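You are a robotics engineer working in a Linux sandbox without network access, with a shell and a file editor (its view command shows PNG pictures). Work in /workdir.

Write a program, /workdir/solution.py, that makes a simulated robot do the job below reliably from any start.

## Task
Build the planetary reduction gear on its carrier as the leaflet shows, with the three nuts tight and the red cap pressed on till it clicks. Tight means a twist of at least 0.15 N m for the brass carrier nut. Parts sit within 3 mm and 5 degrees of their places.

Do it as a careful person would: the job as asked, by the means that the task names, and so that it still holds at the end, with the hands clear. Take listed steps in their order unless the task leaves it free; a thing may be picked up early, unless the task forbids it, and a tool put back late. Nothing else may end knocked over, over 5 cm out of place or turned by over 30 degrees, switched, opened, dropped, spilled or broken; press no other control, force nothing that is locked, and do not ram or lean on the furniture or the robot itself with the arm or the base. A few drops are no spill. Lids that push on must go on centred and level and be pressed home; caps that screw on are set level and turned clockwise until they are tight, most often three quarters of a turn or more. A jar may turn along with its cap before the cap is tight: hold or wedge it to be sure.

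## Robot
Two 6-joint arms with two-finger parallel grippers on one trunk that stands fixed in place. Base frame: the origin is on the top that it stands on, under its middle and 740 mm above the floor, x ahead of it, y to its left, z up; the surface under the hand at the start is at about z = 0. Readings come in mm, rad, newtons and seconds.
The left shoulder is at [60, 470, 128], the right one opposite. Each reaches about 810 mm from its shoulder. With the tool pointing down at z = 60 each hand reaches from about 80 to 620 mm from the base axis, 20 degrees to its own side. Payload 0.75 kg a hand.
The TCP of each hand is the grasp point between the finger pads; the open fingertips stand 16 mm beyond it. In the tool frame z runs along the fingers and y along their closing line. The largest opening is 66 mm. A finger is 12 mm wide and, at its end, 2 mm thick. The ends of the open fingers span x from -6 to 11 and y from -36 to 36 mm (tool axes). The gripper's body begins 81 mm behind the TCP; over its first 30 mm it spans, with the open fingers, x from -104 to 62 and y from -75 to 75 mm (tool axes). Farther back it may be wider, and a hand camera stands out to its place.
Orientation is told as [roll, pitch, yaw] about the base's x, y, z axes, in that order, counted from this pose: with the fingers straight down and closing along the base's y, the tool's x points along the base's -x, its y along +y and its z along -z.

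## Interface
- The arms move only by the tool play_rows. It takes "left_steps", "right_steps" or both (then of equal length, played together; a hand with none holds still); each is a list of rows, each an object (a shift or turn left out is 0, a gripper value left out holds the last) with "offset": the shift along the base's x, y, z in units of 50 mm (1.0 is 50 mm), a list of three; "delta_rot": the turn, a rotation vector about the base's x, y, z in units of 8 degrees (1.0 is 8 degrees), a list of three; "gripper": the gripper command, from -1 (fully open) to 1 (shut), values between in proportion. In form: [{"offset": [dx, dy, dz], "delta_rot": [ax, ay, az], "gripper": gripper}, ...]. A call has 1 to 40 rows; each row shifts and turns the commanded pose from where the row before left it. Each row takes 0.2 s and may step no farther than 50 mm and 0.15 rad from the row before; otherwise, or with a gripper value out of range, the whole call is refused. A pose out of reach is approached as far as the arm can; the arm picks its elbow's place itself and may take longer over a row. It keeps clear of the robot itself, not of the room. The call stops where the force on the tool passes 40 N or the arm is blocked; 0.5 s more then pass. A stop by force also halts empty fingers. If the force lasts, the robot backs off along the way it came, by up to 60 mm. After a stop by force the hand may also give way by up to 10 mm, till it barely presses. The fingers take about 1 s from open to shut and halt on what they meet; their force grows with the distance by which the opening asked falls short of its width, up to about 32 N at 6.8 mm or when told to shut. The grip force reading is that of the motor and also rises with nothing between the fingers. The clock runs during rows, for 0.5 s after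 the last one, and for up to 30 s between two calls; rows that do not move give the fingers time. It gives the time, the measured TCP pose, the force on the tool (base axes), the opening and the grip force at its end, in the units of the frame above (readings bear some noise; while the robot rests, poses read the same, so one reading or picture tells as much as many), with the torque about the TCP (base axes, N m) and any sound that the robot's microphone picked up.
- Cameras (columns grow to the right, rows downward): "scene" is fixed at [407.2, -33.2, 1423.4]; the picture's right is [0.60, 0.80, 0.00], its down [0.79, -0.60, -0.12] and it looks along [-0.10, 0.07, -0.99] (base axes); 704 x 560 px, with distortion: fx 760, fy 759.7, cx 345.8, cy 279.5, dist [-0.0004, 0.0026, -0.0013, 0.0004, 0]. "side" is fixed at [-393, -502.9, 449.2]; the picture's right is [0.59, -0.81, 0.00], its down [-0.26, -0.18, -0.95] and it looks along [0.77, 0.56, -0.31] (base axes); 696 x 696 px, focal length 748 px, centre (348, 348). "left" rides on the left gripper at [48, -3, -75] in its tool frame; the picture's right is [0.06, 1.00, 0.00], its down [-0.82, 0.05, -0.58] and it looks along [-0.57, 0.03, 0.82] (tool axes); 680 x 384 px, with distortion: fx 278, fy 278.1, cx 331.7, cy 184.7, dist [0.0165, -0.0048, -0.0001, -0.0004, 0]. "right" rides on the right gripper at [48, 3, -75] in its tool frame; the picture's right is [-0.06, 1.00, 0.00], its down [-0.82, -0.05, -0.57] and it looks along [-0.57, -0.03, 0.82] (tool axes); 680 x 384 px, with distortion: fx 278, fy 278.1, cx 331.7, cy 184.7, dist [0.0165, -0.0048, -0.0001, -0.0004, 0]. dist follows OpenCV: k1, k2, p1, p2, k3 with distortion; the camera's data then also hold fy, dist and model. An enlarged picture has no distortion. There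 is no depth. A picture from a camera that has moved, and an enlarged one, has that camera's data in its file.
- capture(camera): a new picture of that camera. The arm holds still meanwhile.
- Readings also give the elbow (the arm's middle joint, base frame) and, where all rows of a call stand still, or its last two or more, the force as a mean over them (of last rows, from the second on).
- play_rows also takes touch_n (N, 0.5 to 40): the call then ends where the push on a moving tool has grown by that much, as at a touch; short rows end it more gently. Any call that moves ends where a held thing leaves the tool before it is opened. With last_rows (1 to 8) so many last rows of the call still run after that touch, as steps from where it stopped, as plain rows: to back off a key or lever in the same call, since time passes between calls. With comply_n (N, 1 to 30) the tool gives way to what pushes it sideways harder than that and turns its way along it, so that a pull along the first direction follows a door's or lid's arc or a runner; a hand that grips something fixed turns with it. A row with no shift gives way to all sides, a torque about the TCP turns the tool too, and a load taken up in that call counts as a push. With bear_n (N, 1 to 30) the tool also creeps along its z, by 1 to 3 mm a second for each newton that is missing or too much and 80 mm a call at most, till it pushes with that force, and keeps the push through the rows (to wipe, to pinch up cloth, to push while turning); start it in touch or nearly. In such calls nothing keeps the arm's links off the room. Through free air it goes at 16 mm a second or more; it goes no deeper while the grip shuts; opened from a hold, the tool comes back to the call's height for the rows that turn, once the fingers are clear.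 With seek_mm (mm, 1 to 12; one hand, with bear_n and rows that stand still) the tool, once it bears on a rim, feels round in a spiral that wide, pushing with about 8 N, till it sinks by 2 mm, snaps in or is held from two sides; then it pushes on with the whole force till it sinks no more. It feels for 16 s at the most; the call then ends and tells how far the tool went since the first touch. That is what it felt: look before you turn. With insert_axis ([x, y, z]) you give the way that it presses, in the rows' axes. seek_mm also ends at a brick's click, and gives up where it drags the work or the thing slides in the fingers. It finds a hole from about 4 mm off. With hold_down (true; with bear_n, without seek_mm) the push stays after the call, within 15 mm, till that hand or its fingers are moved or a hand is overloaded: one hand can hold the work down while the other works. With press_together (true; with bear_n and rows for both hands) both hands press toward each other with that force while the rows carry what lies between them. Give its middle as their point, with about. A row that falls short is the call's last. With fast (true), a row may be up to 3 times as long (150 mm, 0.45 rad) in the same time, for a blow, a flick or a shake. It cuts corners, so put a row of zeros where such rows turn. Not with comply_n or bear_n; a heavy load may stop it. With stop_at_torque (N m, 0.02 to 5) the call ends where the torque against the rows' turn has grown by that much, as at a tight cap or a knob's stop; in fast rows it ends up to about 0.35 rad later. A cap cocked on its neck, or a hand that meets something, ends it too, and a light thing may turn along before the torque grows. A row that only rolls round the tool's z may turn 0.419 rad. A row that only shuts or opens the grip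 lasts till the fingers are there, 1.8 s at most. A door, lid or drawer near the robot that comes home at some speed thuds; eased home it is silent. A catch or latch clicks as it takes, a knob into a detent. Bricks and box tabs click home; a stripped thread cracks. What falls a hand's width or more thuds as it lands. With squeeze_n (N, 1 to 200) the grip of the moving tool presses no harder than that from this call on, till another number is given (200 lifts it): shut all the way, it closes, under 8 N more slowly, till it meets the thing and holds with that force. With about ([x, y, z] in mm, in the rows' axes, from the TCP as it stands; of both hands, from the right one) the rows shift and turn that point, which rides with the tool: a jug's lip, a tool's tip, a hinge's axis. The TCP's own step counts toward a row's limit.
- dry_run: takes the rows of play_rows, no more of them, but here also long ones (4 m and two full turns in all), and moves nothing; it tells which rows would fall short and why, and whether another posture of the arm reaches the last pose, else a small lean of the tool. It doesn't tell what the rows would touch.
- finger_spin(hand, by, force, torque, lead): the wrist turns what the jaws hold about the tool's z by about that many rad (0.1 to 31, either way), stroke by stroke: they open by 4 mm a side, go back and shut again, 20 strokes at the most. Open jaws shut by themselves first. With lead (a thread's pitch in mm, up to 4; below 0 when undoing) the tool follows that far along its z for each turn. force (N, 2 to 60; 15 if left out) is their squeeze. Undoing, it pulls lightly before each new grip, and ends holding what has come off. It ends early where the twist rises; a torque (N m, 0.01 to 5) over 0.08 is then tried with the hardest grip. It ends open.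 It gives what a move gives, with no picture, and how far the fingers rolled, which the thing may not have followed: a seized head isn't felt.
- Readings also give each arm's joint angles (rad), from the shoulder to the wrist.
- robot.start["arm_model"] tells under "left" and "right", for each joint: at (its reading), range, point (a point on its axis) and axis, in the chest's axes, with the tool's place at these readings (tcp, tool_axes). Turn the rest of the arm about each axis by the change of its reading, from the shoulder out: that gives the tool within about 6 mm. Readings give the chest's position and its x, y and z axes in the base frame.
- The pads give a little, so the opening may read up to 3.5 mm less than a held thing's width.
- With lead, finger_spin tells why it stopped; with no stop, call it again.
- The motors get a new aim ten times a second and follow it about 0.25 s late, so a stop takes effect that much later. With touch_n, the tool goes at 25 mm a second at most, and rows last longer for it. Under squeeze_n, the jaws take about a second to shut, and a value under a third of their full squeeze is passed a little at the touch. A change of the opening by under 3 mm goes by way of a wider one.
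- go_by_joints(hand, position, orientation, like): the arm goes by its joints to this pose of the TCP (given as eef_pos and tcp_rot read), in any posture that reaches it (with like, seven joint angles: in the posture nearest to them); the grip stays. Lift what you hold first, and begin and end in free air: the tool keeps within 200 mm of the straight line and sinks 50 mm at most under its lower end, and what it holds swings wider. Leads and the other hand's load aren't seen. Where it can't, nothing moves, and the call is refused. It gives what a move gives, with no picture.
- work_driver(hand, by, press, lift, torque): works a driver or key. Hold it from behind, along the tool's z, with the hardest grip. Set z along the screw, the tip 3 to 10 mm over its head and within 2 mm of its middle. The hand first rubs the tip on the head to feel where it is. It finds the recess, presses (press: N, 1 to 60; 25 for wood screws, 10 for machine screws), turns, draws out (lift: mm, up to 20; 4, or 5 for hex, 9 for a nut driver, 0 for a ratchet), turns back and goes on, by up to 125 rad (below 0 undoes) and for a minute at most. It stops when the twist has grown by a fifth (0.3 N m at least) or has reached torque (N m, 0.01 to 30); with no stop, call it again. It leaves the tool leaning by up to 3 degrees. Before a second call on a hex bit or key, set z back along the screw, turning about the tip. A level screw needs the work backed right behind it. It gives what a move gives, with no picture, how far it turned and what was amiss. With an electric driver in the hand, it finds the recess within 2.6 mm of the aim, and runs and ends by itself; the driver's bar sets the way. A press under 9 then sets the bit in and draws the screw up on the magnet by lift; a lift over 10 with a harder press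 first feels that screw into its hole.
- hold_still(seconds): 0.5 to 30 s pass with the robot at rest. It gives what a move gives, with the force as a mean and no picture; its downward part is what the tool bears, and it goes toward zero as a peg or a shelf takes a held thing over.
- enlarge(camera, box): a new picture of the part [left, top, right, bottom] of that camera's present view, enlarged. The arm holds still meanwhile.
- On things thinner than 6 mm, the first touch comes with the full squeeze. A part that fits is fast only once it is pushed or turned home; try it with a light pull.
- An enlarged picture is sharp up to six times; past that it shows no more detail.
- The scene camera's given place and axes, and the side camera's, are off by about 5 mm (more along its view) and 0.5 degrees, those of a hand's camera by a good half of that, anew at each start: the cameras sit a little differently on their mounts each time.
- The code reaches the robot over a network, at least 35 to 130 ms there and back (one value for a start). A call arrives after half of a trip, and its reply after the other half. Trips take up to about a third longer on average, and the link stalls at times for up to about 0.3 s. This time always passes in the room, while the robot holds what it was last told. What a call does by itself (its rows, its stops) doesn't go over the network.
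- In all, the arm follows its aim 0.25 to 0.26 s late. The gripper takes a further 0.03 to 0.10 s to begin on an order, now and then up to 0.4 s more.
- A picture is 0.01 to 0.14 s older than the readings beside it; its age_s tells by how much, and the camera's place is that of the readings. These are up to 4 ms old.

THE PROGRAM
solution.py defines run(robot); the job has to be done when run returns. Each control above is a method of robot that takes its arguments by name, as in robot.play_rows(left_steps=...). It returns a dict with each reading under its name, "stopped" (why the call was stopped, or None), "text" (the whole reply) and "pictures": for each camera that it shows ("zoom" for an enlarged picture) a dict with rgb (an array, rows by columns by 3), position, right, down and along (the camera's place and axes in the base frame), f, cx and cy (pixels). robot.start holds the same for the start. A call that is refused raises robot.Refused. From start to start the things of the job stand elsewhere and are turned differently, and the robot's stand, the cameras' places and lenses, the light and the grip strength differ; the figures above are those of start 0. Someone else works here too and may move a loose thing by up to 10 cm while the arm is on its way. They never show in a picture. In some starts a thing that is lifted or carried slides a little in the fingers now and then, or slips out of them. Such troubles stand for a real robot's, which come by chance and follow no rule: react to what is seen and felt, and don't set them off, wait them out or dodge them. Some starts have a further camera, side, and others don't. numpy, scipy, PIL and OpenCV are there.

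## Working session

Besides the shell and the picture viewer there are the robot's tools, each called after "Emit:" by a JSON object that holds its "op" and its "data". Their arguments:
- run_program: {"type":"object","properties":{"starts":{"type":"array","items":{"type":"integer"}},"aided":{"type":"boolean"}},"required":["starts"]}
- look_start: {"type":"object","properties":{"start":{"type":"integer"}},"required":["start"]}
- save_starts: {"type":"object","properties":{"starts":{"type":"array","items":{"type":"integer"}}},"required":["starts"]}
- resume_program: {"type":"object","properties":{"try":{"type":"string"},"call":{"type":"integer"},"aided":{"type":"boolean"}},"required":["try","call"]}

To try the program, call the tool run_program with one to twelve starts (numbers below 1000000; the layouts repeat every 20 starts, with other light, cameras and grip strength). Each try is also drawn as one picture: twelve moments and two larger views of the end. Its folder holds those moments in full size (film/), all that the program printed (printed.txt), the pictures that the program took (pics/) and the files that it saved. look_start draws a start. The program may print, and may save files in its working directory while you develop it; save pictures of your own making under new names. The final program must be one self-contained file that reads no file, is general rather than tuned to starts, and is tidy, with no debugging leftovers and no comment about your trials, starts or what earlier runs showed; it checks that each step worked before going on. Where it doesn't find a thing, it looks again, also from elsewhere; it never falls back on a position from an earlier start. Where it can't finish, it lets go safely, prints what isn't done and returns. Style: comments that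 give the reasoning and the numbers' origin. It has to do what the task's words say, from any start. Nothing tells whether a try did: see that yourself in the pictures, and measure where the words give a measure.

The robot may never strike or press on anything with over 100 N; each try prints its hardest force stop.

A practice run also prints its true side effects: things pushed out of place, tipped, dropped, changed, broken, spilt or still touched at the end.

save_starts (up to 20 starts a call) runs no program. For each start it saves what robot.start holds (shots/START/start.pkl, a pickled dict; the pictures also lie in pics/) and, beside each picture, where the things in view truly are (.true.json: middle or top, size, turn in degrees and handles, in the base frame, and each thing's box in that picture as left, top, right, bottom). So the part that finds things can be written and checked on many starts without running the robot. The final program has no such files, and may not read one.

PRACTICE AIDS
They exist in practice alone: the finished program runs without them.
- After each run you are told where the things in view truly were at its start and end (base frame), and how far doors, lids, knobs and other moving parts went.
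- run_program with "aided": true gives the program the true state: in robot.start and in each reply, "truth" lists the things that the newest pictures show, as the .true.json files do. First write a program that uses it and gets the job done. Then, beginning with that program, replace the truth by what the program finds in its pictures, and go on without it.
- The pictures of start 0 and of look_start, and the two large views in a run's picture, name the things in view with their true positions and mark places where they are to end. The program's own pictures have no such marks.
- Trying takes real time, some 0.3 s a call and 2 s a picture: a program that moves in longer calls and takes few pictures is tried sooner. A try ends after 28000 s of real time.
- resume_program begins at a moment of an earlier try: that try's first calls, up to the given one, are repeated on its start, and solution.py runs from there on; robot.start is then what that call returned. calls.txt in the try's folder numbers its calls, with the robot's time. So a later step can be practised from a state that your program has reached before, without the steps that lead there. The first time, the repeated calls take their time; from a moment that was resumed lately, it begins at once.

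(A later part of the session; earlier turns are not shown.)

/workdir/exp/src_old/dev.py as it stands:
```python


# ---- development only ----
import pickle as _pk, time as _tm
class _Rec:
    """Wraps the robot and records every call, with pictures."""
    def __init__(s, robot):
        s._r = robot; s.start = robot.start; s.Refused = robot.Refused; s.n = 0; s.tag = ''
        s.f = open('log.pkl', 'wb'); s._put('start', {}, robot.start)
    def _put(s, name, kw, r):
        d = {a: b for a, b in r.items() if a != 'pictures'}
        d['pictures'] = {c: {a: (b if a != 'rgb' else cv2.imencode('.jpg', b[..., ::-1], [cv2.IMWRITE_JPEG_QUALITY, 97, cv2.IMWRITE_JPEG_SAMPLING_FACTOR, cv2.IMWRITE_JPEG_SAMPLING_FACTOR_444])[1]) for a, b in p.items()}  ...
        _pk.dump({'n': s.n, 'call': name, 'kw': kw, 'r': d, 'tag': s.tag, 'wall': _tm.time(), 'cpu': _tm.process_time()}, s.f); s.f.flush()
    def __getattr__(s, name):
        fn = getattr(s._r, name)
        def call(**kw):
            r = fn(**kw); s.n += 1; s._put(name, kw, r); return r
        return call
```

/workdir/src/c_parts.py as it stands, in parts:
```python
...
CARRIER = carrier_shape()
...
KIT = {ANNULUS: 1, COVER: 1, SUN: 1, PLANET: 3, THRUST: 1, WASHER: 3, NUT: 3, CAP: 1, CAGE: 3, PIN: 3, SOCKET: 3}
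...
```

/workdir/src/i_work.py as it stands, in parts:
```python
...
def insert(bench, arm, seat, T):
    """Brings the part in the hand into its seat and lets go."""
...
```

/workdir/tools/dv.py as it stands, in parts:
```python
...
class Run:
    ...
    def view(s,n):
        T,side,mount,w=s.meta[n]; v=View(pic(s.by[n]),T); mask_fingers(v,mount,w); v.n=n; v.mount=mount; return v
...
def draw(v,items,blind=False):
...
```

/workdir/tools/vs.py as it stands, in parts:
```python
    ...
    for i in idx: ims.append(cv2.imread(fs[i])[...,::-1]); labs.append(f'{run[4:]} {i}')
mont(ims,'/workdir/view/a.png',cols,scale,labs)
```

```bash
cd /workdir; cat tools/lg.py tools/dv.py; sed -n 1,130p runs/013_start4/out.txt | cut -c1-170
```

```text
import pickle,cv2,numpy as np
def load(run,decode=True):
    out=[]
    with open(f'/workdir/runs/{run}/log.pkl','rb') as f:
        while True:
            try: d=pickle.load(f)
            except (EOFError,pickle.UnpicklingError): break
            out.append(d)
    last={}
    for d in out:
        if 'left_eef_pos' in d['r']: last=d['r']
        d['state']=last
    return out
def pic(d,name=None):
    ps=d['r']['pictures']
    p=dict(ps[name] if name else next(iter(ps.values())))
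    p['rgb']=np.ascontiguousarray(cv2.imdecode(p['rgb'],1)[...,::-1]); return p
def pics(L): return [d for d in L[1:] if d['r'].get('pictures') and d['call'] in('capture','enlarge')]
# offline access to a dev run: views with true poses, marks, drawing
import sys,pickle,glob; sys.path.insert(0,'/workdir/tools')
for _f in sorted(glob.glob('/workdir/src/[a-z]_*.py'))+['/workdir/src/dev.py']: exec(compile(open(_f).read(),_f,'exec'))
from lg import load,pic; from mont import mont
class Rb: pass
class Run:
    def __init__(s,name):
        s.name=name; s.L=load(name); s.meta={}; s.marks={}
        with open(f'/workdir/runs/{name}/views.pkl','rb') as f:
            while True:
                try: m=pickle.load(f)
                except (EOFError,pickle.UnpicklingError): break
                if m[0]=='view': s.meta[m[1]]=m[2:]
                elif m[0]=='mark': s.marks.setdefault(m[1],[]).append(m[2:])
        s.by={d['n']:d for d in s.L}
    def tagged(s,tag): return [n for n in s.meta if tag in s.by[n]['tag']]
    def view(s,n):
        T,side,mount,w=s.meta[n]; v=View(pic(s.by[n]),T); mask_fingers(v,mount,w); v.n=n; v.mount=mount; return v
    def bench(s):
        r=Rb(); r.start=dict(s.L[0]['r']); r.start['pictures']={n:pic(s.L[0],n) for n in s.L[0]['r']['pictures']}
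        b=Bench([Arm(r,x) for x in('left','right')]); b.carrier=pickle.load(open(f'/workdir/runs/{s.name}/carrier.pkl','rb')); return b
def draw(v,items,blind=False):
    img=v.rgb.copy()
    if blind: img[v.blind>0]=img[v.blind>0]//2+np.array([60,0,60],np.uint8)
    for k,(shape,T,text) in enumerate(items):
        c=[(0,255,0),(0,255,255),(255,0,255),(255,120,0)][k%4]; C=inv(v.T)@T
        for p in v.outline(shape,C,True)[2]: cv2.circle(img,tuple(np.round(p*16).astype(int)),9,c,-1,cv2.LINE_AA,4)
        if text: p=np.clip(v.project(C[:3,3])+(12,-12),(0,28),(560,375)); cv2.putText(img,text,tuple(p.astype(int)),0,.55,c,1,cv2.LINE_AA)
    return img
3 fingers right 0.83
5 fingers right 0.87
8 fingers left 0.94
10 fingers left 0.94
12 carrier left 0.66 [-22.51 -20.11  -0.12  -0.68   2.26   4.18]
14 carrier left 0.69 [-4.43 -1.51 -0.1  -0.12 -0.73  0.09]
16 carrier left 0.73 [-0.62  0.49  0.15  0.16  0.08  0.11]
18 carrier left 0.65 [ 0.88 -0.65  0.81 -0.22 -0.12  0.25]
20 carrier left 0.71 [ 0.72 -0.52 -0.35  0.03 -0.3  -0.16]
22 carrier left 0.71 [ 1.08  0.24 -0.62  0.11 -0.26 -0.11]
24 carrier left 0.76 [ 0.18  0.34 -0.4  -0.05 -0.25 -0.03]
26 carrier left 0.73 [-0.1   0.19  0.25  0.06 -0.04 -0.1 ]
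29 carrier right 0.7 [10.45 27.3  10.17  2.33 -1.61  3.66]
31 carrier right 0.66 [-0.14 -1.45 -0.41 -0.16 -0.18  0.01]
33 carrier right 0.74 [-0.45 -0.5  -0.8  -0.14 -0.02 -0.13]
35 carrier right 0.77 [-0.62  0.3  -0.05 -0.   -0.1  -0.01]
37 carrier right 0.68 [-0.16  0.55  0.38  0.06  0.15 -0.07]
39 carrier right 0.75 [ 0.06  0.33 -0.23  0.15 -0.01 -0.1 ]
41 carrier right 0.79 [-0.08 -0.03  0.25  0.06 -0.11 -0.01]
41 errors [-1.42  0.25 -0.45  1.77 -0.33  3.74] [-0.78  0.05  0.04  0.44  2.65  1.63] [257.71  78.    41.04] -0.6
78 enter v66 annulus [400.4 231.7  21.5] t0 q0.81 s0.86 w16.9
78 enter v49 cover [398.5 -88.4  29.4] t0 q0.79 s0.83 w16.3
78 enter v68 sun [418.7 120.2  29.3] t0 q0.70 s0.75 w10.7
78 enter v64 planet [237.9 196.   20.4] t0 q0.85 s0.88 w10.2
78 enter v66 cage [288.5 307.2  19.2] t0 q0.70 s0.74 w7.3
78 enter v74 cage [330.4 384.5  19.2] t0 q0.71 s0.74 w6.7
78 enter v72 cage [404.7 340.2  19.3] t0 q0.69 s0.72 w6.4
78 enter v45 socket [225.7 -56.8  16. ] t0 q0.81 s0.84 w6.4
78 enter v45 socket [ 225.1 -114.7   16.2] t0 q0.80 s0.83 w6.3
78 enter v45 socket [ 224.5 -172.3   16.7] t0 q0.77 s0.81 w5.8
78 enter v59 nut [ 132.2 -216.9    9.5] t0 q0.77 s0.79 w5.6
78 enter v55 cap [ 418.1 -268.2   18.1] t0 q0.64 s0.68 w5.2
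78 enter v51 nut [ 491.  -289.2    9.5] t0 q0.72 s0.76 w5.1
78 doubtful v62 planet [156.7 214.1  15.5] t19 q0.85 s0.88 w9.3
80 identify v80 planet [157.  215.1  14.1] t19 q0.83 s0.90 w10.2 | cage [158.6 214.6  10.5] t88 q0.21 s0.25 w-0.5
80 enter v80 planet [157.  215.1  14.1] t19 q0.83 s0.90 w10.2
80 doubtful v62 planet [164.3 309.8  14.4] t25 q0.78 s0.83 w7.4
82 identify v82 planet [164.1 309.5  15.2] t25 q0.87 s0.92 w10.8 | cage [162.8 312.3  10.1] t0 q0.25 s0.30 w0.0
82 enter v82 planet [164.1 309.5  15.2] t25 q0.87 s0.92 w10.8
82 doubtful v55 washer [ 290.1 -170.9   13.2] t0 q0.66 s0.68 w6.9
85 identify v85 washer [ 289.2 -174.3   22.4] t0 q0.71 s0.74 w8.1 | pin [ 280.5 -173.6   32.8] t0 q0.42 s0.47 w1.8
85 enter v85 washer [ 289.2 -174.3   22.4] t0 q0.71 s0.74 w8.1
85 doubtful v49 thrust ring [419.6  34.5  14.6] t0 q0.62 s0.63 w6.7
88 identify v88 thrust ring [417.2  31.4  22.2] t0 q0.74 s0.81 w9.7 | pin [421.2  41.   33.2] t0 q0.33 s0.39 w0.8
88 enter v88 thrust ring [417.2  31.4  22.2] t0 q0.74 s0.81 w9.7
88 doubtful v47 washer [292.5 -57.6  13.4] t0 q0.63 s0.70 w6.4
91 identify v91 washer [290.7 -57.9  22.2] t0 q0.75 s0.79 w8.8 | pin [282.7 -58.1  32.5] t1 q0.43 s0.48 w1.9
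91 enter v91 washer [290.7 -57.9  22.2] t0 q0.75 s0.79 w8.8
91 doubtful v47 washer [ 292.  -117.9   13. ] t0 q0.60 s0.68 w6.1
93 identify v93 washer [ 290.5 -115.9   21.9] t0 q0.68 s0.70 w7.5 | pin [ 282.  -116.1   32.5] t0 q0.41 s0.45 w1.7
93 enter v93 washer [ 290.5 -115.9   21.9] t0 q0.68 s0.70 w7.5
93 doubtful v55 pin [ 355.4 -238.    30. ] t0 q0.61 s0.68 w3.5
95 identify v95 pin [ 355.6 -238.5   29.6] t0 q0.63 s0.73 w4.0 | nut [ 360.  -235.    21.9] t90 q0.15 s0.29 w-1.1
95 enter v95 pin [ 355.6 -238.5   29.6] t0 q0.63 s0.73 w4.0
95 doubtful v51 pin [ 506.9 -175.3   17.8] t0 q0.56 s0.69 w2.5
97 identify v97 pin [ 506.5 -176.3   17.5] t0 q0.46 s0.54 w2.2 | nut [ 514.9 -178.3   11.3] t89 q0.16 s0.30 w-1.1
97 enter v97 pin [ 506.5 -176.3   17.5] t0 q0.46 s0.54 w2.2
97 doubtful v55 pin [ 348.  -272.9   29.8] t0 q0.48 s0.62 w2.0
99 identify v99 pin [ 348.1 -273.4   29.6] t0 q0.56 s0.68 w3.2 | nut [ 353.6 -273.2   22.9] t0 q0.20 s0.21 w-0.6
99 enter v99 pin [ 348.1 -273.4   29.6] t0 q0.56 s0.68 w3.2
99 doubtful v78 nut [190.9 419.4  21.5] t95 q0.41 s0.61 w0.6
102 identify v102 cage [194.1 421.3  21.4] t99 q0.46 s0.57 w2.7 | nut [192.7 422.4  24.7] t99 q0.30 s0.37 w0.6
102 doubtful v78 nut [190.3 363.9  21.5] t95 q0.44 s0.56 w0.3
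104 identify v104 nut [189.3 376.5  23.5] t91 q0.37 s0.58 w1.4 | cage [191.3 376.5  25.1] t88 q0.27 s0.40 w0.2
104 doubtful v59 nut [ 164.3 -315.5   10.4] t94 q0.34 s0.49 w0.1
107 identify v107 nut [ 163.4 -316.4    9.4] t95 q0.23 s0.39 w-0.3 | nut [ 164.  -314.2   12.6] t97 q0.19 s0.37 w-0.5
107 doubtful v62 nut [238.1 161.8  22.2] t90 q0.28 s0.55 w-0.2
110 identify v110 nut [230.9 162.   22.6] t93 q0.26 s0.50 w0.2 | cage [233.2 159.9  21.6] t93 q0.19 s0.38 w-0.7
110 doubtful v43 nut [236.9  -5.1  22.6] t96 q0.27 s0.53 w-0.3
113 identify v113 pin [231.   -1.2  17.9] t89 q0.14 s0.27 w-1.2 | cage [246.1  -3.3  21.1] t88 q0.14 s0.26 w-1.2
150 doubtful v136 nut [188.8 291.   21.3] t95 q0.37 s0.55 w0.6
152 identify v152 nut [188.5 293.5  22.3] t100 q0.28 s0.54 w0.2 | pin [191.3 301.   21. ] t80 q0.27 s0.51 w0.2
152 doubtful v150 nut [190.7 419.4  21.5] t95 q0.41 s0.61 w0.6
154 identify v154 cage [194.1 421.2  21.7] t99 q0.47 s0.58 w2.8 | nut [192.7 422.4  25. ] t98 q0.31 s0.38 w0.7
154 doubtful v150 nut [190.1 363.9  21.5] t95 q0.44 s0.56 w0.3
156 identify v156 nut [189.4 376.4  23.7] t91 q0.37 s0.59 w1.4 | cage [191.3 368.   23.7] t88 q0.24 s0.40 w-0.2
156 doubtful v142 nut [493.9 251.5  10.3] t97 q0.31 s0.61 w0.2
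158 identify v158 pin [496.8 245.2   5.8] t90 q0.16 s0.30 w-1.0 | socket [492.8 253.3  12.1] t53 q0.10 s0.19 w-1.4
158 doubtful v131 nut [ 164.3 -315.6   10.5] t94 q0.35 s0.46 w0.1
161 identify v161 cage [ 164.  -318.1   13.7] t93 q0.35 s0.44 w1.4 | nut [ 163.9 -316.4    9.1] t95 q0.23 s0.39 w-0.3
161 doubtful v115 nut [236.2  -5.3  22.2] t96 q0.28 s0.54 w-0.1
163 identify v163 nut [231.9  -5.3  22.9] t93 q0.24 s0.48 w-0.1 | pin [231.3  -1.   18. ] t89 q0.15 s0.28 w-1.1
163 doubtful v134 nut [224.7 161.9  22.6] t90 q0.27 s0.52 w-0.2
166 identify v166 nut [230.1 162.2  22.4] t93 q0.26 s0.51 w0.1 | cage [225.4 160.2  21.2] t93 q0.21 s0.41 w-0.4
166 doubtful v134 nut [247.2 161.7  22.3] t90 q0.27 s0.51 w-0.2
168 identify v168 nut [238.1 161.9  22.7] t93 q0.26 s0.50 w0.1 | pin [247.  157.5  17.9] t89 q0.14 s0.27 w-1.2
168 doubtful v134 nut [172.6 113.   22. ] t94 q0.24 s0.48 w-0.2
170 identify v170 nut [179.3 123.7  22.3] t96 q0.13 s0.25 w-1.3 | cage [174.1 109.9  20.7] t92 q0.10 s0.19 w-1.9
170 doubtful v127 nut [ 343.1 -331.1   10.1] t97 q0.32 s0.36 w-0.3
173 identify v173 cage [ 331.2 -330.2   10.1] t93 q0.20 s0.39 w-0.7 | nut [ 336.7 -329.5    9.9] t89 q0.18 s0.34 w-0.8
173 doubtful v150 nut [189.9 335.2  21.5] t96 q0.29 s0.48 w-0.6
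176 identify v176 cage [189.8 347.2  21.5] t92 q0.41 s0.53 w2.0 | nut [188.3 339.   25.4] t93 q0.34 s0.57 w1.1
176 doubtful v150 nut [115.6 486.4  10.4] t97 q0.26 s0.51 w-0.7
178 identify v178 pin [118.6 480.    6.8] t90 q0.17 s0.31 w-0.9 | cage [116.3 494.    9.4] t98 q0.17 s0.33 w-1.0
178 doubtful v134 nut [172.4 150.6  22.3] t106 q0.22 s0.43 w-0.8
180 identify v180 cage [180.4 156.6  21.6] t85 q0.23 s0.46 w-0.2 | nut [163.6 148.5  10.3] t93 q0.15 s0.30 w-1.1
180 doubtful v123 nut [ 644.2 -352.9   10.2] t92 q0.24 s0.38 w-0.8
183 identify v183 nut [ 628.4 -363.5   13.9] t94 q0.27 s0.34 w0.2 | pin [ 633.1 -359.5    7.9] t87 q0.22 s0.39 w-0.4
252 doubtful v230 nut [190.4 419.9  21.8] t97 q0.41 s0.65 w1.0
254 identify v254 cage [194.1 421.2  21.2] t100 q0.47 s0.58 w2.8 | nut [192.8 422.4  24.2] t99 q0.29 s0.35 w0.5
254 doubtful v232 nut [191.4 297.7  22.1] t101 q0.36 s0.72 w0.6
256 identify v256 cage [187.3 290.4  24.5] t81 q0.30 s0.56 w0.6 | nut [188.3 293.4  23. ] t99 q0.30 s0.57 w0.4
256 doubtful v234 nut [191.4 317.4  22.2] t101 q0.39 s0.72 w0.5
258 identify v258 nut [191.7 331.7  23.5] t92 q0.27 s0.53 w0.3 | cage [189.8 330.5  23.7] t92 q0.26 s0.51 w0.1
258 doubtful v232 nut [192.3 368.5  23.2] t101 q0.38 s0.56 w0.4
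260 identify v260 nut [189.8 362.4  23.6] t90 q0.37 s0.59 w1.4 | cage [191.8 379.4  24.8] t89 q0.26 s0.51 w0.1
260 doubtful v232 nut [192.7 402.   23.3] t101 q0.38 s0.56 w0.4
262 identify v262 nut [192.  399.1  24.3] t99 q0.32 s0.49 w0.7 | pin [195.4 391.4  20.9] t94 q0.20 s0.40 w-0.5
262 doubtful v201 nut [ 158.2 -316.5   10.7] t92 q0.43 s0.49 w0.4
265 identify v265 cage [ 164.3 -318.2   13.4] t93 q0.34 s0.45 w1.2 | nut [ 163.9 -316.2   10.4] t95 q0.22 s0.37 w-0.3
265 doubtful v232 nut [192.  338.6  23.1] t101 q0.36 s0.55 w0.1
268 identify v268 cage [191.1 347.3  22. ] t87 q0.42 s0.54 w2.2 | nut [188.9 339.8  24.7] t92 q0.35 s0.57 w1.1
268 doubtful v238 nut [487.4 428.   10.4] t87 q0.26 s0.51 w-0.3
270 identify v270 pin [485.2 423.9   5.2] t89 q0.14 s0.27 w-1.2 | nut [477.3 435.   22.6] t95 q0.10 s0.19 w-1.2
270 doubtful v187 nut [178.1  85.8  22.9] t97 q0.27 s0.53 w-0.4
272 identify v272 nut [179.2  79.5  25.5] t95 q0.12 s0.22 w-1.6 | cage [174.7  82.9  21. ] t94 q0.09 s0.16 w-2.2
272 doubtful v230 nut [174.6 498.8  10.4] t94 q0.25 s0.49 w-0.4
274 identify v274 pin [173.9 489.    6.2] t90 q0.14 s0.28 w-1.2 | cage [159.4 502.9   8.5] t94 q0.10 s0.17 w-2.0
274 doubtful v230 nut [115.7 486.6  10.5] t95 q0.28 s0.54 w-0.5
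276 identify v276 pin [118.4 477.9   5.2] t90 q0.16 s0.28 w-1.1 | pin [110.9 499.8   5.5] t90 q0.13 s0.25 w-1.3
276 doubtful v238 nut [486.9 391.   10.5] t87 q0.25 s0.49 w-0.5
278 identify v278 cage [484.9 382.2   8.9] t82 q0.20 s0.39 w-0.6 | pin [483.7 384.2   6.4] t90 q0.14 s0.26 w-1.2
278 doubtful v207 nut [ 122.1 -409.1   10.3] t98 q0.24 s0.47 w-0.5
281 identify v281 nut [ 122.2 -408.9   10.1] t102 q0.21 s0.39 w-0.5 | pin [ 124.  -406.3    5.6] t88 q0.14 s0.25 w-1.2
281 doubtful v226 nut [201.9  92.4  51.3] t101 q0.27 s0.53 w-0.5
284 identify v284 nut [201.7  88.3  51.6] t96 q0.20 s0.39 w-0.5 | cage [201.5  94.2  49.8] t95 q0.20 s0.38 w-0.6
284 ==== step 0 pin clock 475.9 wall 963 cpu 177
284 plan pin 3.84 [ 355.63 -238.48   29.56] right
287 identify v287 pin [ 355.1 -238.8   29.4] t0 q0.45 s0.59 w2.2 | pin [ 357.  -245.4   18.3] t90 q0.15 s0.22 w-1.1
287 identify v287 pin [ 355.1 -238.8   29.4] t0 q0.45 s0.59 w2.2 | nut [ 355.9 -251.6   21.7] t89 q0.20 s0.37 w-0.6
```

```bash
cd /workdir; ls shots | head -30; ls shots/4 shots/4/pics; cat runs/013_start4/printed.txt | tail -30; ls runs/013_start4 | head -40; ls runs/013_start4/film; cat tools/truth.py | head -30
```

```text
0
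1
10
11
12
13
14
15
16
17
18
19
2
3
4
5
6
7
8
9
shots/4:
pics
start.pkl

shots/4/pics:
000_left.json
000_left.png
000_left.true.json
000_right.json
000_right.png
000_right.true.json
000_scene.json
000_scene.png
000_scene.true.json
000_side.json
000_side.png
000_side.true.json
Setback: the hand did not get to its place
Setback: the hand did not get to its place
Setback: the hand did not get to its place
Setback: the fingers did not close on the planet
Setback: the planet is no longer where it was
Setback: the hand did not get to its place
Setback: the hand did not get to its place
Setback: the hand did not get to its place
Setback: the hand did not get to its place
Setback: stopped in row 21 (left hand): the held thing left the tool; the commanded pose is now the measured one
Setback: stopped in row 27 (left hand): the held thing left the tool; the commanded pose is now the measured one
Setback: stopped in row 18 (left hand): the held thing left the tool; the commanded pose is now the measured one
Stopped: stopped in row 18 (left hand): the held thing left the tool; the commanded pose is now the measured one. Not done: nut, nut, nut, cap
calls 912 clock 1583.8 wall 3697
calls.txt
film
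film.png
log.pkl
out.txt
pics
printed.txt
solution.py
state00.pkl
state01.pkl
state02.pkl
state03.pkl
state04.pkl
state05.pkl
state06.pkl
state07.pkl
state08.pkl
state09.pkl
state10.pkl
state11.pkl
state12.pkl
state13.pkl
state14.pkl
state15.pkl
state16.pkl
views.pkl
00_0s.png
01_35s.png
02_79s.png
03_148s.png
04_210s.png
05_360s.png
06_533s.png
07_827s.png
08_970s.png
09_1133s.png
10_1395s.png
11_1584s.png
import json,glob,numpy as np
def truth(k):
    T={}
    for f in sorted(glob.glob(f'/workdir/shots/{k%20}/pics/*.true.json')):
        for t in json.load(open(f))['things']: T[(t['name'],tuple(t['centre']))]=t
    return list(T.values())
SH={'planet pin':'pin','brass planet washer':'washer','needle roller cage':'cage','planet gear':'planet','copper thrust ring':'thrust','sun gear':'sun','annulus gear':'annulus','carrier cover':'cover'}
```

View /workdir/runs/013_start4/film.png

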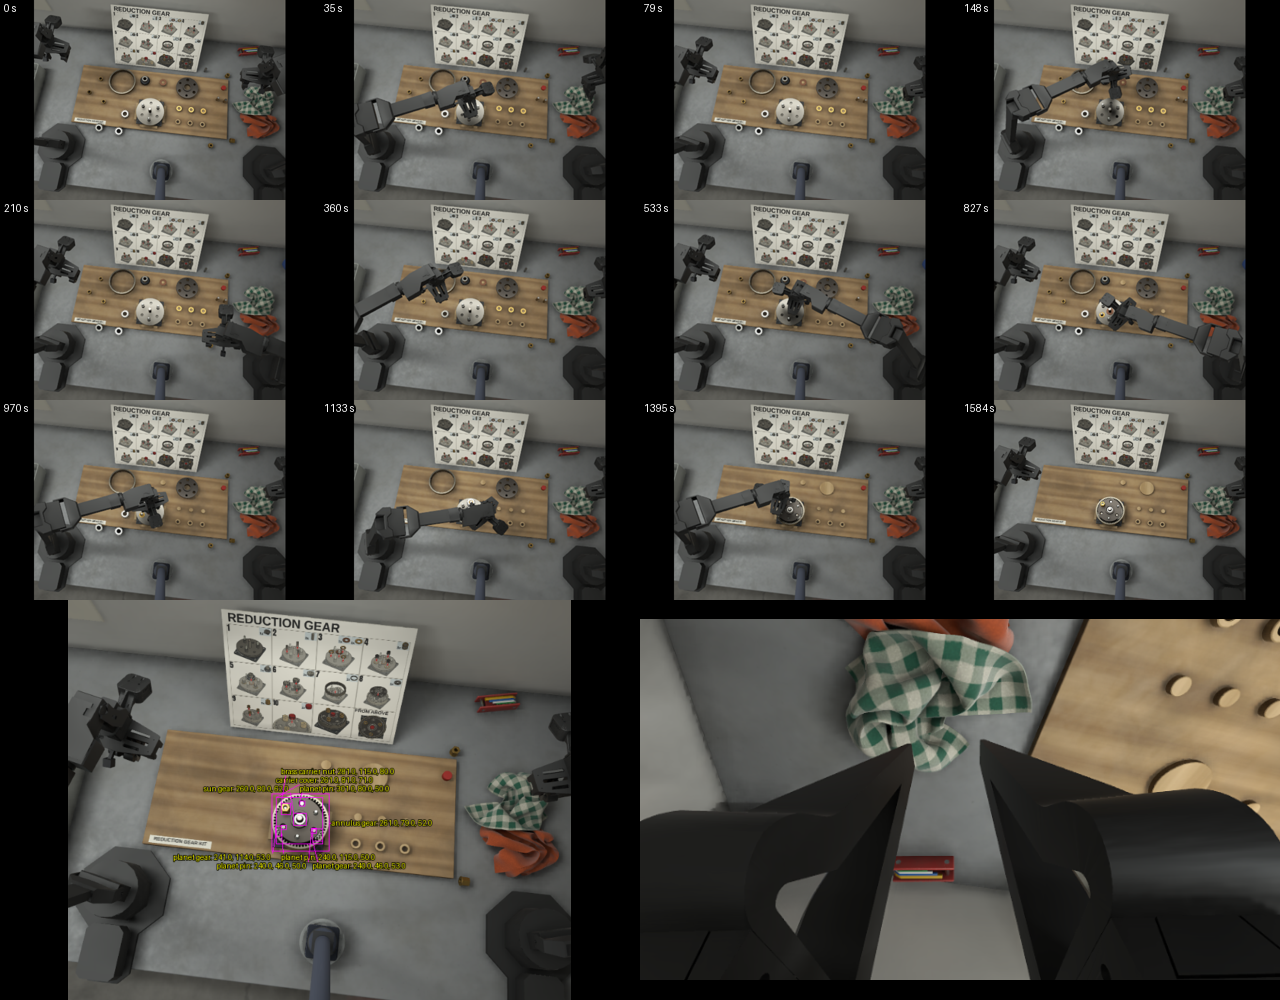

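```bash
cd /workdir; cat tools/mont.py; cat > /tmp/v.py <<'E'
import sys; sys.path.insert(0,'/workdir/tools')
from dv import *
K={k.name:k.shape for k in KIT}; K['carrier']=CARRIER
R=Run(sys.argv[1]); cols=int(sys.argv[2]); mode=sys.argv[3]; imgs=[]
for n in map(int,sys.argv[4:]):
    v=R.view(n)
    img=draw(v,[(K[name],v.T@T,text) for name,T,text in R.marks.get(n,[])]) if mode=='m' else v.rgb.copy()
    cv2.putText(img,str(n),(4,16),0,.55,(255,255,0),1,cv2.LINE_AA); imgs.append(img)
while len(imgs)%cols: imgs.append(imgs[0]*0)
cv2.imwrite('/workdir/view/a.png',np.vstack([np.hstack(imgs[i:i+cols]) for i in range(0,len(imgs),cols)])[...,::-1])
E
cp /tmp/v.py tools/v.py; python tools/v.py 013_start4 2 r 107 161 265 837 846 876
```

```text
import sys
from PIL import Image, ImageDraw
def mont(files,out,cols,scale=1.0,labels=None):
    ims=[Image.open(f).convert('RGB') if isinstance(f,str) else Image.fromarray(f) for f in files]
    w=int(max(i.width for i in ims)*scale);h=int(max(i.height for i in ims)*scale)
    rows=(len(ims)+cols-1)//cols
    M=Image.new('RGB',(w*cols,h*rows))
    for k,i in enumerate(ims):
        i=i.resize((int(i.width*scale),int(i.height*scale)),Image.LANCZOS)
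        d=ImageDraw.Draw(i); d.text((3,3),labels[k] if labels else (files[k][-24:] if isinstance(files[k],str) else str(k)),fill=(255,255,0))
        M.paste(i,((k%cols)*w,(k//cols)*h))
    M.save(out)
if __name__=='__main__':
    mont(sys.argv[4:],sys.argv[1],int(sys.argv[2]),float(sys.argv[3]))
```

View /workdir/view/a.png

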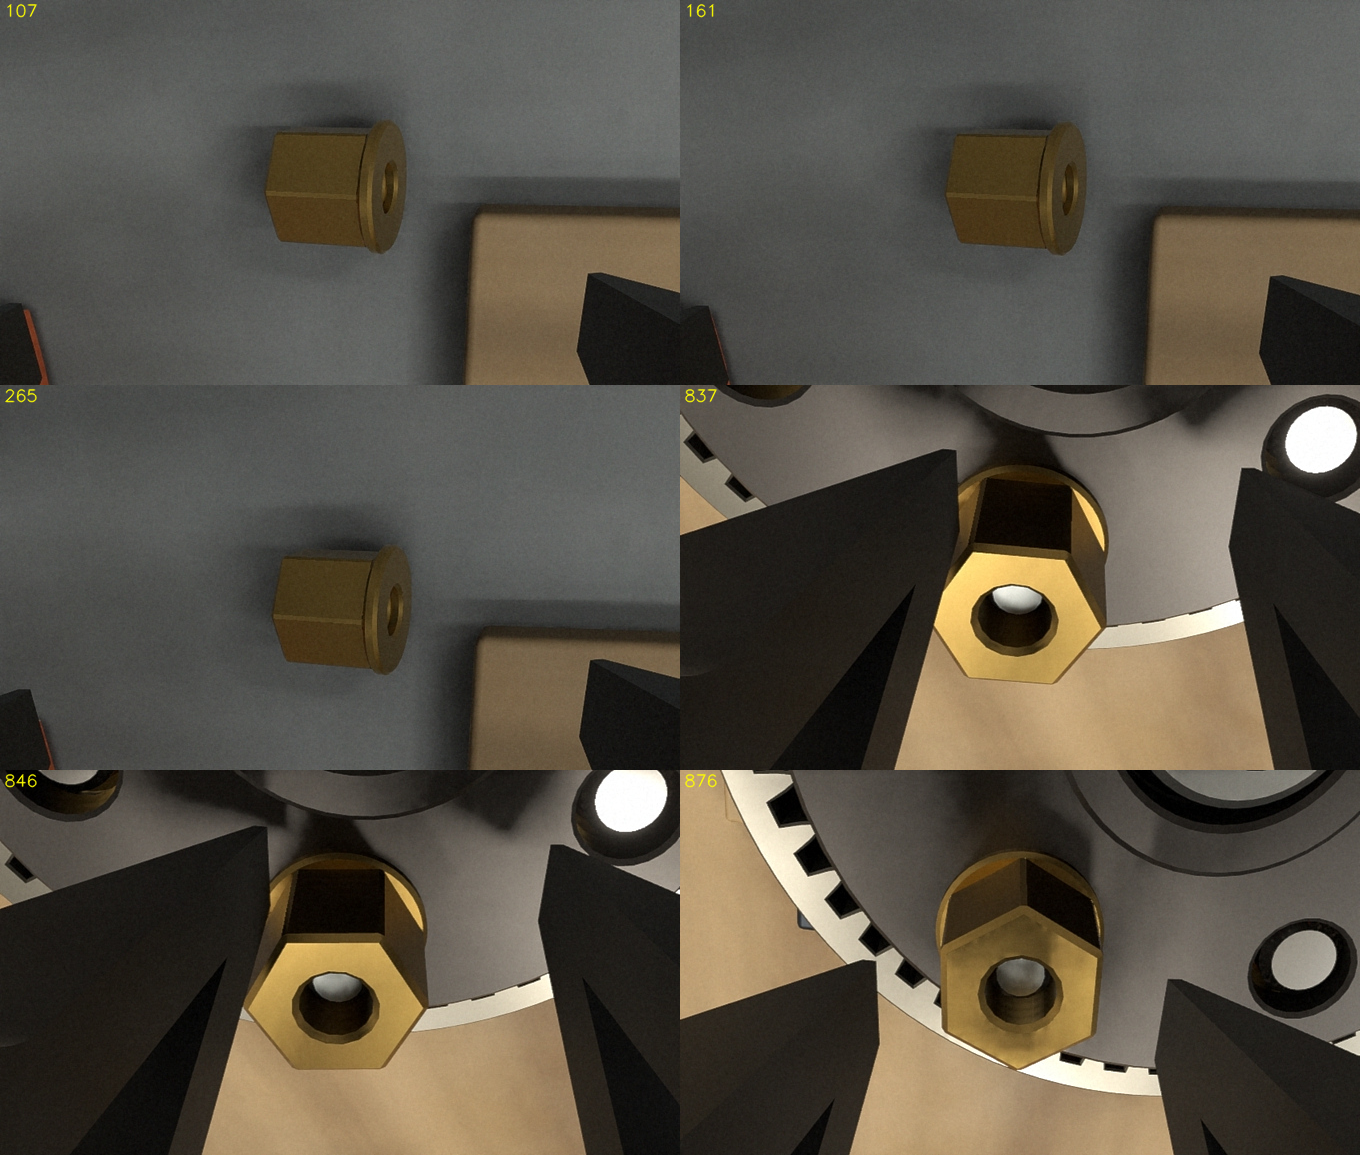

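```bash
cd /workdir; for s in 4 13 0; do echo "#### $s"; awk '/==== step 16/,0' runs/013_start$s/out.txt | grep 'stroke\|SETB\|shut\|nut v\|confirm\|press\|hold\|====\|identify\|stage' | grep -v 'stroke [2-9]\.\|stroke 1\.' | cut -c1-150 | awk '!/nut v/ || $NF+0<30.5' ; done
```

```text
#### 4
703 ==== step 16 nut clock 1223.2 wall 2490 cpu 215
705 identify v705 nut [ 132.  -217.3    9.6] t0 q0.70 s0.74 w5.3 | nut [ 131.8 -218.5    7.9] t179 q0.24 s0.32 w-0.1
709   shut 20.9 [ 0.07 -1.18 -0.32]
712   hold v712 nut 0.49 0.39 15 [-0.18 -0.35  1.95  0.61 -0.35  1.17]
720 identify v720 nut [118.2  99.6   9. ] t0 q0.75 s0.80 w6.0 | nut [115.7 100.4  11.4] t94 q0.20 s0.27 w-0.4
724   shut 20.9 [ 0.79  0.35 -0.98]
727   hold v727 nut 0.69 0.53 3 [ 0.3  -0.34  1.28  0.28 -0.21  1.57]
732   stage 2.9 0 [ 0.18 -0.23  0.65]
733   stage -1.2 0 [-0.33 -0.53  2.22]
741 confirm v741 nut 0.77 1.0 1 [ 0.08  0.07 -0.96  0.03 -0.03 19.69]
780   nut v780 0.76 [20.41 35.83 30.9 ]
789   nut v789 0.75 [20.26 36.08 29.92]
798   nut v798 0.76 [20.33 35.89 28.83]
802   stroke 0.27 0.0 True 2.67 [-0.09, -0.07, -0.18] 18.2 [276.3  118.96  96.65]
806   nut v806 0.66 [20.72 35.57 28.9 ]
813   stroke 0.35 0.0 True 1.01 [0.04, 0.07, -0.17] 16.7 [273.31 109.35  96.43]
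817   nut v817 0.59 [20.26 35.69 29.09]
824   stroke 0.54 0.0 True 1.04 [0.1, 0.01, -0.19] 18.2 [273.67 110.58  96.41]
828   nut v828 0.57 [20.37 35.92 28.71]
833   stroke 0.15 0.0 True 1.49 [0.11, 0.02, -0.08] 0.0 [263.75 112.4   98.09]
837   nut v837 0.72 [20.39 35.77 28.73]
842   stroke 0.17 0.0 True 1.63 [-0.09, 0.0, -0.41] 17.1 [269.83 113.17  95.65]
846   nut v846 0.69 [20.56 35.87 28.88]
850 SETBACK the hand did not get to its place
856   nut v856 0.64 [20.4  35.9  29.56]
860 SETBACK the hand did not get to its place
866   nut v866 0.6 [20.52 35.7  29.37]
870 SETBACK the hand did not get to its place
876   nut v876 0.63 [20.49 35.72 29.32]
880   stroke 0.77 0.0 True 1.01 [0.11, 0.05, -0.34] 19.4 [274.26 110.41  89.22]
884   nut v884 0.55 [20.41 35.99 28.79]
889 SETBACK stopped in row 21 (left hand): the held thing left the tool; the commanded pose is now the measured one
895   nut v895 0.61 [20.53 35.67 29.03]
900 SETBACK stopped in row 27 (left hand): the held thing left the tool; the commanded pose is now the measured one
906   nut v906 0.57 [20.57 35.5  28.89]
911 SETBACK stopped in row 18 (left hand): the held thing left the tool; the commanded pose is now the measured one
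912 ==== end clock 1583.8 wall 3697 cpu 220
#### 13
492 ==== step 16 nut clock 823.1 wall 2018 cpu 107
494 identify v494 nut [ 367.6 -210.9   21.8] t0 q0.59 s0.65 w4.1 | nut [ 364.1 -211.    24.7] t93 q0.25 s0.34 w0.0
498   shut 20.9 [-0.51  0.01 -0.57]
501   hold v501 nut 0.62 0.42 3 [-0.57 -0.14  0.3  -0.14  1.22 -0.07]
509 identify v509 nut [131.  -84.8  11.4] t0 q0.78 s0.84 w6.3 | nut [129.6 -82.4  13.9] t95 q0.22 s0.30 w-0.2
513   shut 20.9 [-0.15 -0.11 -1.03]
516   hold v516 nut 0.73 0.51 3 [-0.13 -0.06 -0.04 -0.88  0.26  0.82]
520   stage 2.9 0 [-0.47 -0.16  0.32]
521   stage -1.2 0 [ 0.05 -0.03  0.81]
529 confirm v529 nut 0.78 1.0 1 [-0.03 -0.18 -1.15  0.3   0.2  20.47]
547   nut v547 0.71 [19.38 35.79 33.2 ]
573   nut v573 0.73 [19.15 35.97 29.68]
583   nut v583 0.71 [19.3  35.55 29.09]
588   stroke 0.48 0.0 True 2.28 [-0.01, 0.09, -0.24] 18.2 [288.64 111.89  96.85]
592   nut v592 0.69 [19.31 35.59 28.57]
596   stroke -0.03 0.0 True 0.58 [0.04, 0.04, -0.28] 18.2 [287.86 114.3   98.1 ]
599 ==== step 17 nut clock 1005.8 wall 2605 cpu 111
602 identify v602 nut [ 302.2 -290.5   20.9] t0 q0.74 s0.80 w5.9 | nut [ 307.1 -288.8    8.6] t179 q0.33 s0.36 w1.0
606   shut 20.9 [-0.5  -0.82 -0.67]
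609   hold v609 nut 0.71 0.52 3 [-1.15  0.06  0.65  0.55  0.85 -0.18]
617 identify v617 nut [130.7 -85.6  11.3] t0 q0.77 s0.82 w6.3 | nut [128.4 -84.6  13.7] t95 q0.23 s0.32 w-0.2
621   shut 20.9 [ 0.22  2.22 -2.37]
624   hold v624 nut 0.71 0.49 3 [ 0.02  0.1   0.17  0.15 -0.79 -0.7 ]
627   stage 2.9 0 [-0.15 -0.17  0.51]
628   stage -1.2 0 [-0.23  0.05  1.72]
636 confirm v636 nut 0.79 1.0 1 [ -0.08   0.22  -1.23   0.21   0.66 -33.9 ]
680   nut v680 0.77 [-40.82   0.02  30.4 ]
688   nut v688 0.66 [-41.27   0.14  29.31]
692   stroke 0.72 0.0 True 2.56 [-0.08, 0.01, -0.15] 18.2 [225.07  80.34  95.28]
696   nut v696 0.71 [-40.93   0.11  28.82]
701   stroke 0.22 0.0 True 0.63 [-0.11, -0.02, -0.21] 18.2 [227.04  78.55  96.13]
704 ==== step 18 nut clock 1183.9 wall 3181 cpu 114
707 identify v707 nut [235.9 -86.9  22.1] t0 q0.63 s0.69 w4.6 | nut [234.3 -84.9  24.3] t95 q0.22 s0.30 w-0.3
711   shut 20.9 [ 0.99 -0.16  0.55]
715   hold v715 nut 0.5 0.28 15 [-0.14  0.31  0.3  -0.31 -0.57 -0.17]
720   stage 2.9 0 [ 0.41 -0.54  0.1 ]
721   stage -1.2 0 [ 0.51 -0.35  2.3 ]
729 confirm v729 nut 0.65 1.0 1 [ 0.1  -0.26 -1.49 -0.53 -0.15  0.95]
772   nut v772 0.45 [ 20.04 -35.12  30.5 ]
780   nut v780 0.47 [ 19.94 -35.17  29.7 ]
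789   nut v789 0.46 [ 19.98 -35.01  29.23]
793   stroke 0.63 0.0 True 0.65 [0.06, -0.06, 0.05] 18.5 [282.    45.21 100.75]
796 ==== step 19 cap clock 1334.0 wall 3698 cpu 117
799 identify v799 cap [ 429.4 -265.8   17.2] t0 q0.52 s0.60 w3.8 | cap [ 429.4 -265.8   17.2] t179 q0.40 s0.46 w2.3
799 identify v799 cap [ 429.4 -265.8   17.2] t0 q0.52 s0.60 w3.8 | cap [ 429.4 -265.8   17.2] t179 q0.40 s0.46 w2.3
803   shut 21.8 [-0.76  0.   -1.01]
806   hold v806 cap 0.51 0.02 5 [ 6.11  0.95 -4.91 -3.33  3.58  0.09]
812   stage 4.5 0 [ 0.62  0.14 -0.13]
813   stage -1.2 0 [1.19 0.69 3.5 ]
815   stage -1.2 2 [2.52 0.27 3.12]
819 confirm v819 cap 0.5 1.0 4 [ 2.6   0.78  5.38 -0.51  2.13  0.  ]
819 SETBACK the cap has stuck on its way down
824 identify v824 cap [263.9  74.   94.1] t1 q0.15 s0.29 w-1.4
824 identify v824 cap [263.9  74.   94.1] t1 q0.15 s0.29 w-1.4
824 SETBACK the cap is no longer where it was
1049 identify v1049 cage [ 268.4 -480.9    8.7] t86 q0.13 s0.25 w-1.4 | nut [ 261.1 -485.2    9. ] t94 q0.13 s0.25 w-1.4
1051 identify v1051 pin [ 285.3 -410.2    6.4] t91 q0.10 s0.19 w-1.6 | nut [ 290.6 -422.5   10.5] t97 q0.10 s0.18 w-1.8
1052 ==== end clock 1752.2 wall 4480 cpu 223
#### 0
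519 ==== step 16 nut clock 945.4 wall 1983 cpu 111
522 identify v522 nut [ 345.5 -133.1   22.1] t0 q0.73 s0.80 w5.8 | nut [ 347.7 -134.9   22.3] t93 q0.16 s0.27 w-0.7
526   shut 20.8 [ 0.35 -0.97 -1.88]
529   hold v529 nut 0.73 0.55 3 [ 0.69 -1.17  0.57 -1.14 -0.24  7.02]
537 identify v537 nut [120.9  90.8   9.3] t0 q0.80 s0.84 w6.7 | nut [118.1  90.1  11.3] t179 q0.22 s0.28 w-0.4
542   shut 20.8 [-0.44  0.13 -1.82]
545   hold v545 nut 0.75 0.6 3 [ 0.02 -0.21  0.56  0.04 -0.68  0.57]
548   stage 2.9 0 [ 0.34 -0.2  -0.02]
549   stage -1.2 0 [-0.14 -0.5   1.88]
557 confirm v557 nut 0.74 1.0 1 [ 0.04 -0.02 -1.12 -0.13 -0.08 24.44]
601   nut v601 0.71 [20.04 35.38 30.46]
609   nut v609 0.69 [19.92 35.59 29.46]
614   stroke 0.88 0.41 True 2.38 [-0.03, -0.14, -0.06] 18.2 [280.05 165.65  97.55]
618   nut v618 0.75 [20.02 35.75 28.63]
622   stroke 0.06 0.0 True 0.59 [-0.07, -0.08, -0.2] 18.2 [281.26 166.34  97.66]
625 ==== step 17 nut clock 1125.5 wall 2547 cpu 114
628 identify v628 nut [ 303.3 -223.7   22.1] t0 q0.57 s0.64 w3.8 | nut [ 302.  -219.5   25.9] t94 q0.18 s0.24 w-0.5
632   shut 20.8 [ 0.61  0.12 -0.27]
635   hold v635 nut 0.73 0.54 3 [-0.39  0.76  0.67  1.34  0.14  0.29]
643 identify v643 nut [121.2  90.9   9.1] t0 q0.80 s0.85 w6.7 | nut [118.4  90.5  11.2] t178 q0.22 s0.28 w-0.3
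647   shut 20.8 [0.19 0.49 0.55]
650   hold v650 nut 0.72 0.45 3 [-0.46 -0.02  1.08 -0.3   0.11  0.25]
653   stage 2.9 0 [-0.06 -0.62  0.27]
654   stage -1.2 0 [-0.65 -0.51  2.36]
662 confirm v662 nut 0.74 1.0 1 [  0.08  -0.01  -0.86   0.25  -0.21 -35.31]
707   nut v707 0.78 [-40.55   0.49  29.59]
718   nut v718 0.64 [-40.85   0.14  29.44]
722   stroke 0.84 0.22 True 2.67 [-0.06, -0.05, -0.15] 18.2 [220.27 129.36  97.57]
726   nut v726 0.77 [-40.69   0.6   28.22]
730   stroke -0.38 0.0 True 0.6 [-0.12, 0.03, -0.13] 18.2 [220.06 130.09  97.53]
733 ==== step 18 nut clock 1320.2 wall 3211 cpu 118
736 identify v736 nut [ 465.1 -211.2   23.1] t0 q0.57 s0.64 w3.9 | nut [ 472.7 -209.5    9.2] t179 q0.30 s0.33 w0.6
740   shut 20.8 [-0.53  0.01 -0.82]
743   hold v743 nut 0.71 0.45 3 [ -0.83   0.04   0.08   0.15   1.5  -11.62]
751 identify v751 nut [122.2  89.9   9.1] t0 q0.77 s0.82 w6.3 | nut [124.5  89.1  11.2] t92 q0.20 s0.24 w-0.6
757   shut 20.8 [ 1.17 -0.39 -0.74]
760   hold v760 nut 0.72 0.55 3 [ 0.16 -0.21  0.79  0.12 -0.3   1.2 ]
764   stage 2.9 0 [ 0.17 -0.44  0.05]
765   stage -1.2 0 [ 0.19 -0.83  2.34]
773 confirm v773 nut 0.74 1.0 1 [ -0.13  -0.16  -1.12  -0.07  -0.21 -39.44]
819   nut v819 0.77 [ 20.08 -34.31  29.86]
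828   nut v828 0.78 [ 20.13 -34.06  28.9 ]
832   stroke 0.32 0.0 True 2.29 [-0.06, -0.2, -0.12] 18.2 [280.01  96.07  95.07]
836   nut v836 0.78 [ 19.99 -33.98  28.61]
840   stroke 0.03 0.0 True 1.04 [0.11, 0.06, -0.2] 17.2 [274.66  96.19  98.12]
844   nut v844 0.69 [ 20.21 -34.1   28.59]
849   stroke 0.01 0.0 True 0.58 [-0.18, -0.05, -0.3] 18.2 [281.8   97.39  95.45]
852 ==== step 19 cap clock 1532.3 wall 3904 cpu 121
855 identify v855 cap [ 193.9 -156.2   16.5] t0 q0.92 s0.94 w8.1 | cap [ 193.9 -156.2   16.6] t179 q0.69 s0.71 w6.2
859   shut 21.6 [-1.1  -0.33 -0.3 ]
862   hold v862 cap 0.9 0.81 1 [-0.32  0.27  0.47  0.07  0.41  0.  ]
866   stage 4.5 0 [0.6  0.38 0.7 ]
867   stage -1.2 0 [0.12 0.   0.99]
871 confirm v871 cap 0.71 1.0 1 [ 0.57 -0.69  6.35  0.18  0.48  0.  ]
871 SETBACK the cap has stuck on its way down
875 identify v875 cap [260.  132.7  93.3] t2 q0.48 s0.54 w3.2
875 identify v875 cap [260.  132.7  93.3] t2 q0.48 s0.54 w3.2
879   shut 21.6 [0.33 0.42 0.01]
882   hold v882 cap 0.66 0.41 1 [ 2.29 -1.7  -5.17  0.08 -2.56 -0.  ]
886   stage 4.5 0 [-0.04  0.41  0.31]
887   stage -1.2 0 [-0.32 -0.59  1.61]
891 confirm v891 cap 0.68 1.0 1 [-0.24 -0.17  0.06 -0.1  -0.32  0.  ]
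896   press 8 [ 0.45  0.28 -0.82] [-1.5, 3.1, 9.2] snap
899 ==== end clock 1608.5 wall 4070 cpu 125
```

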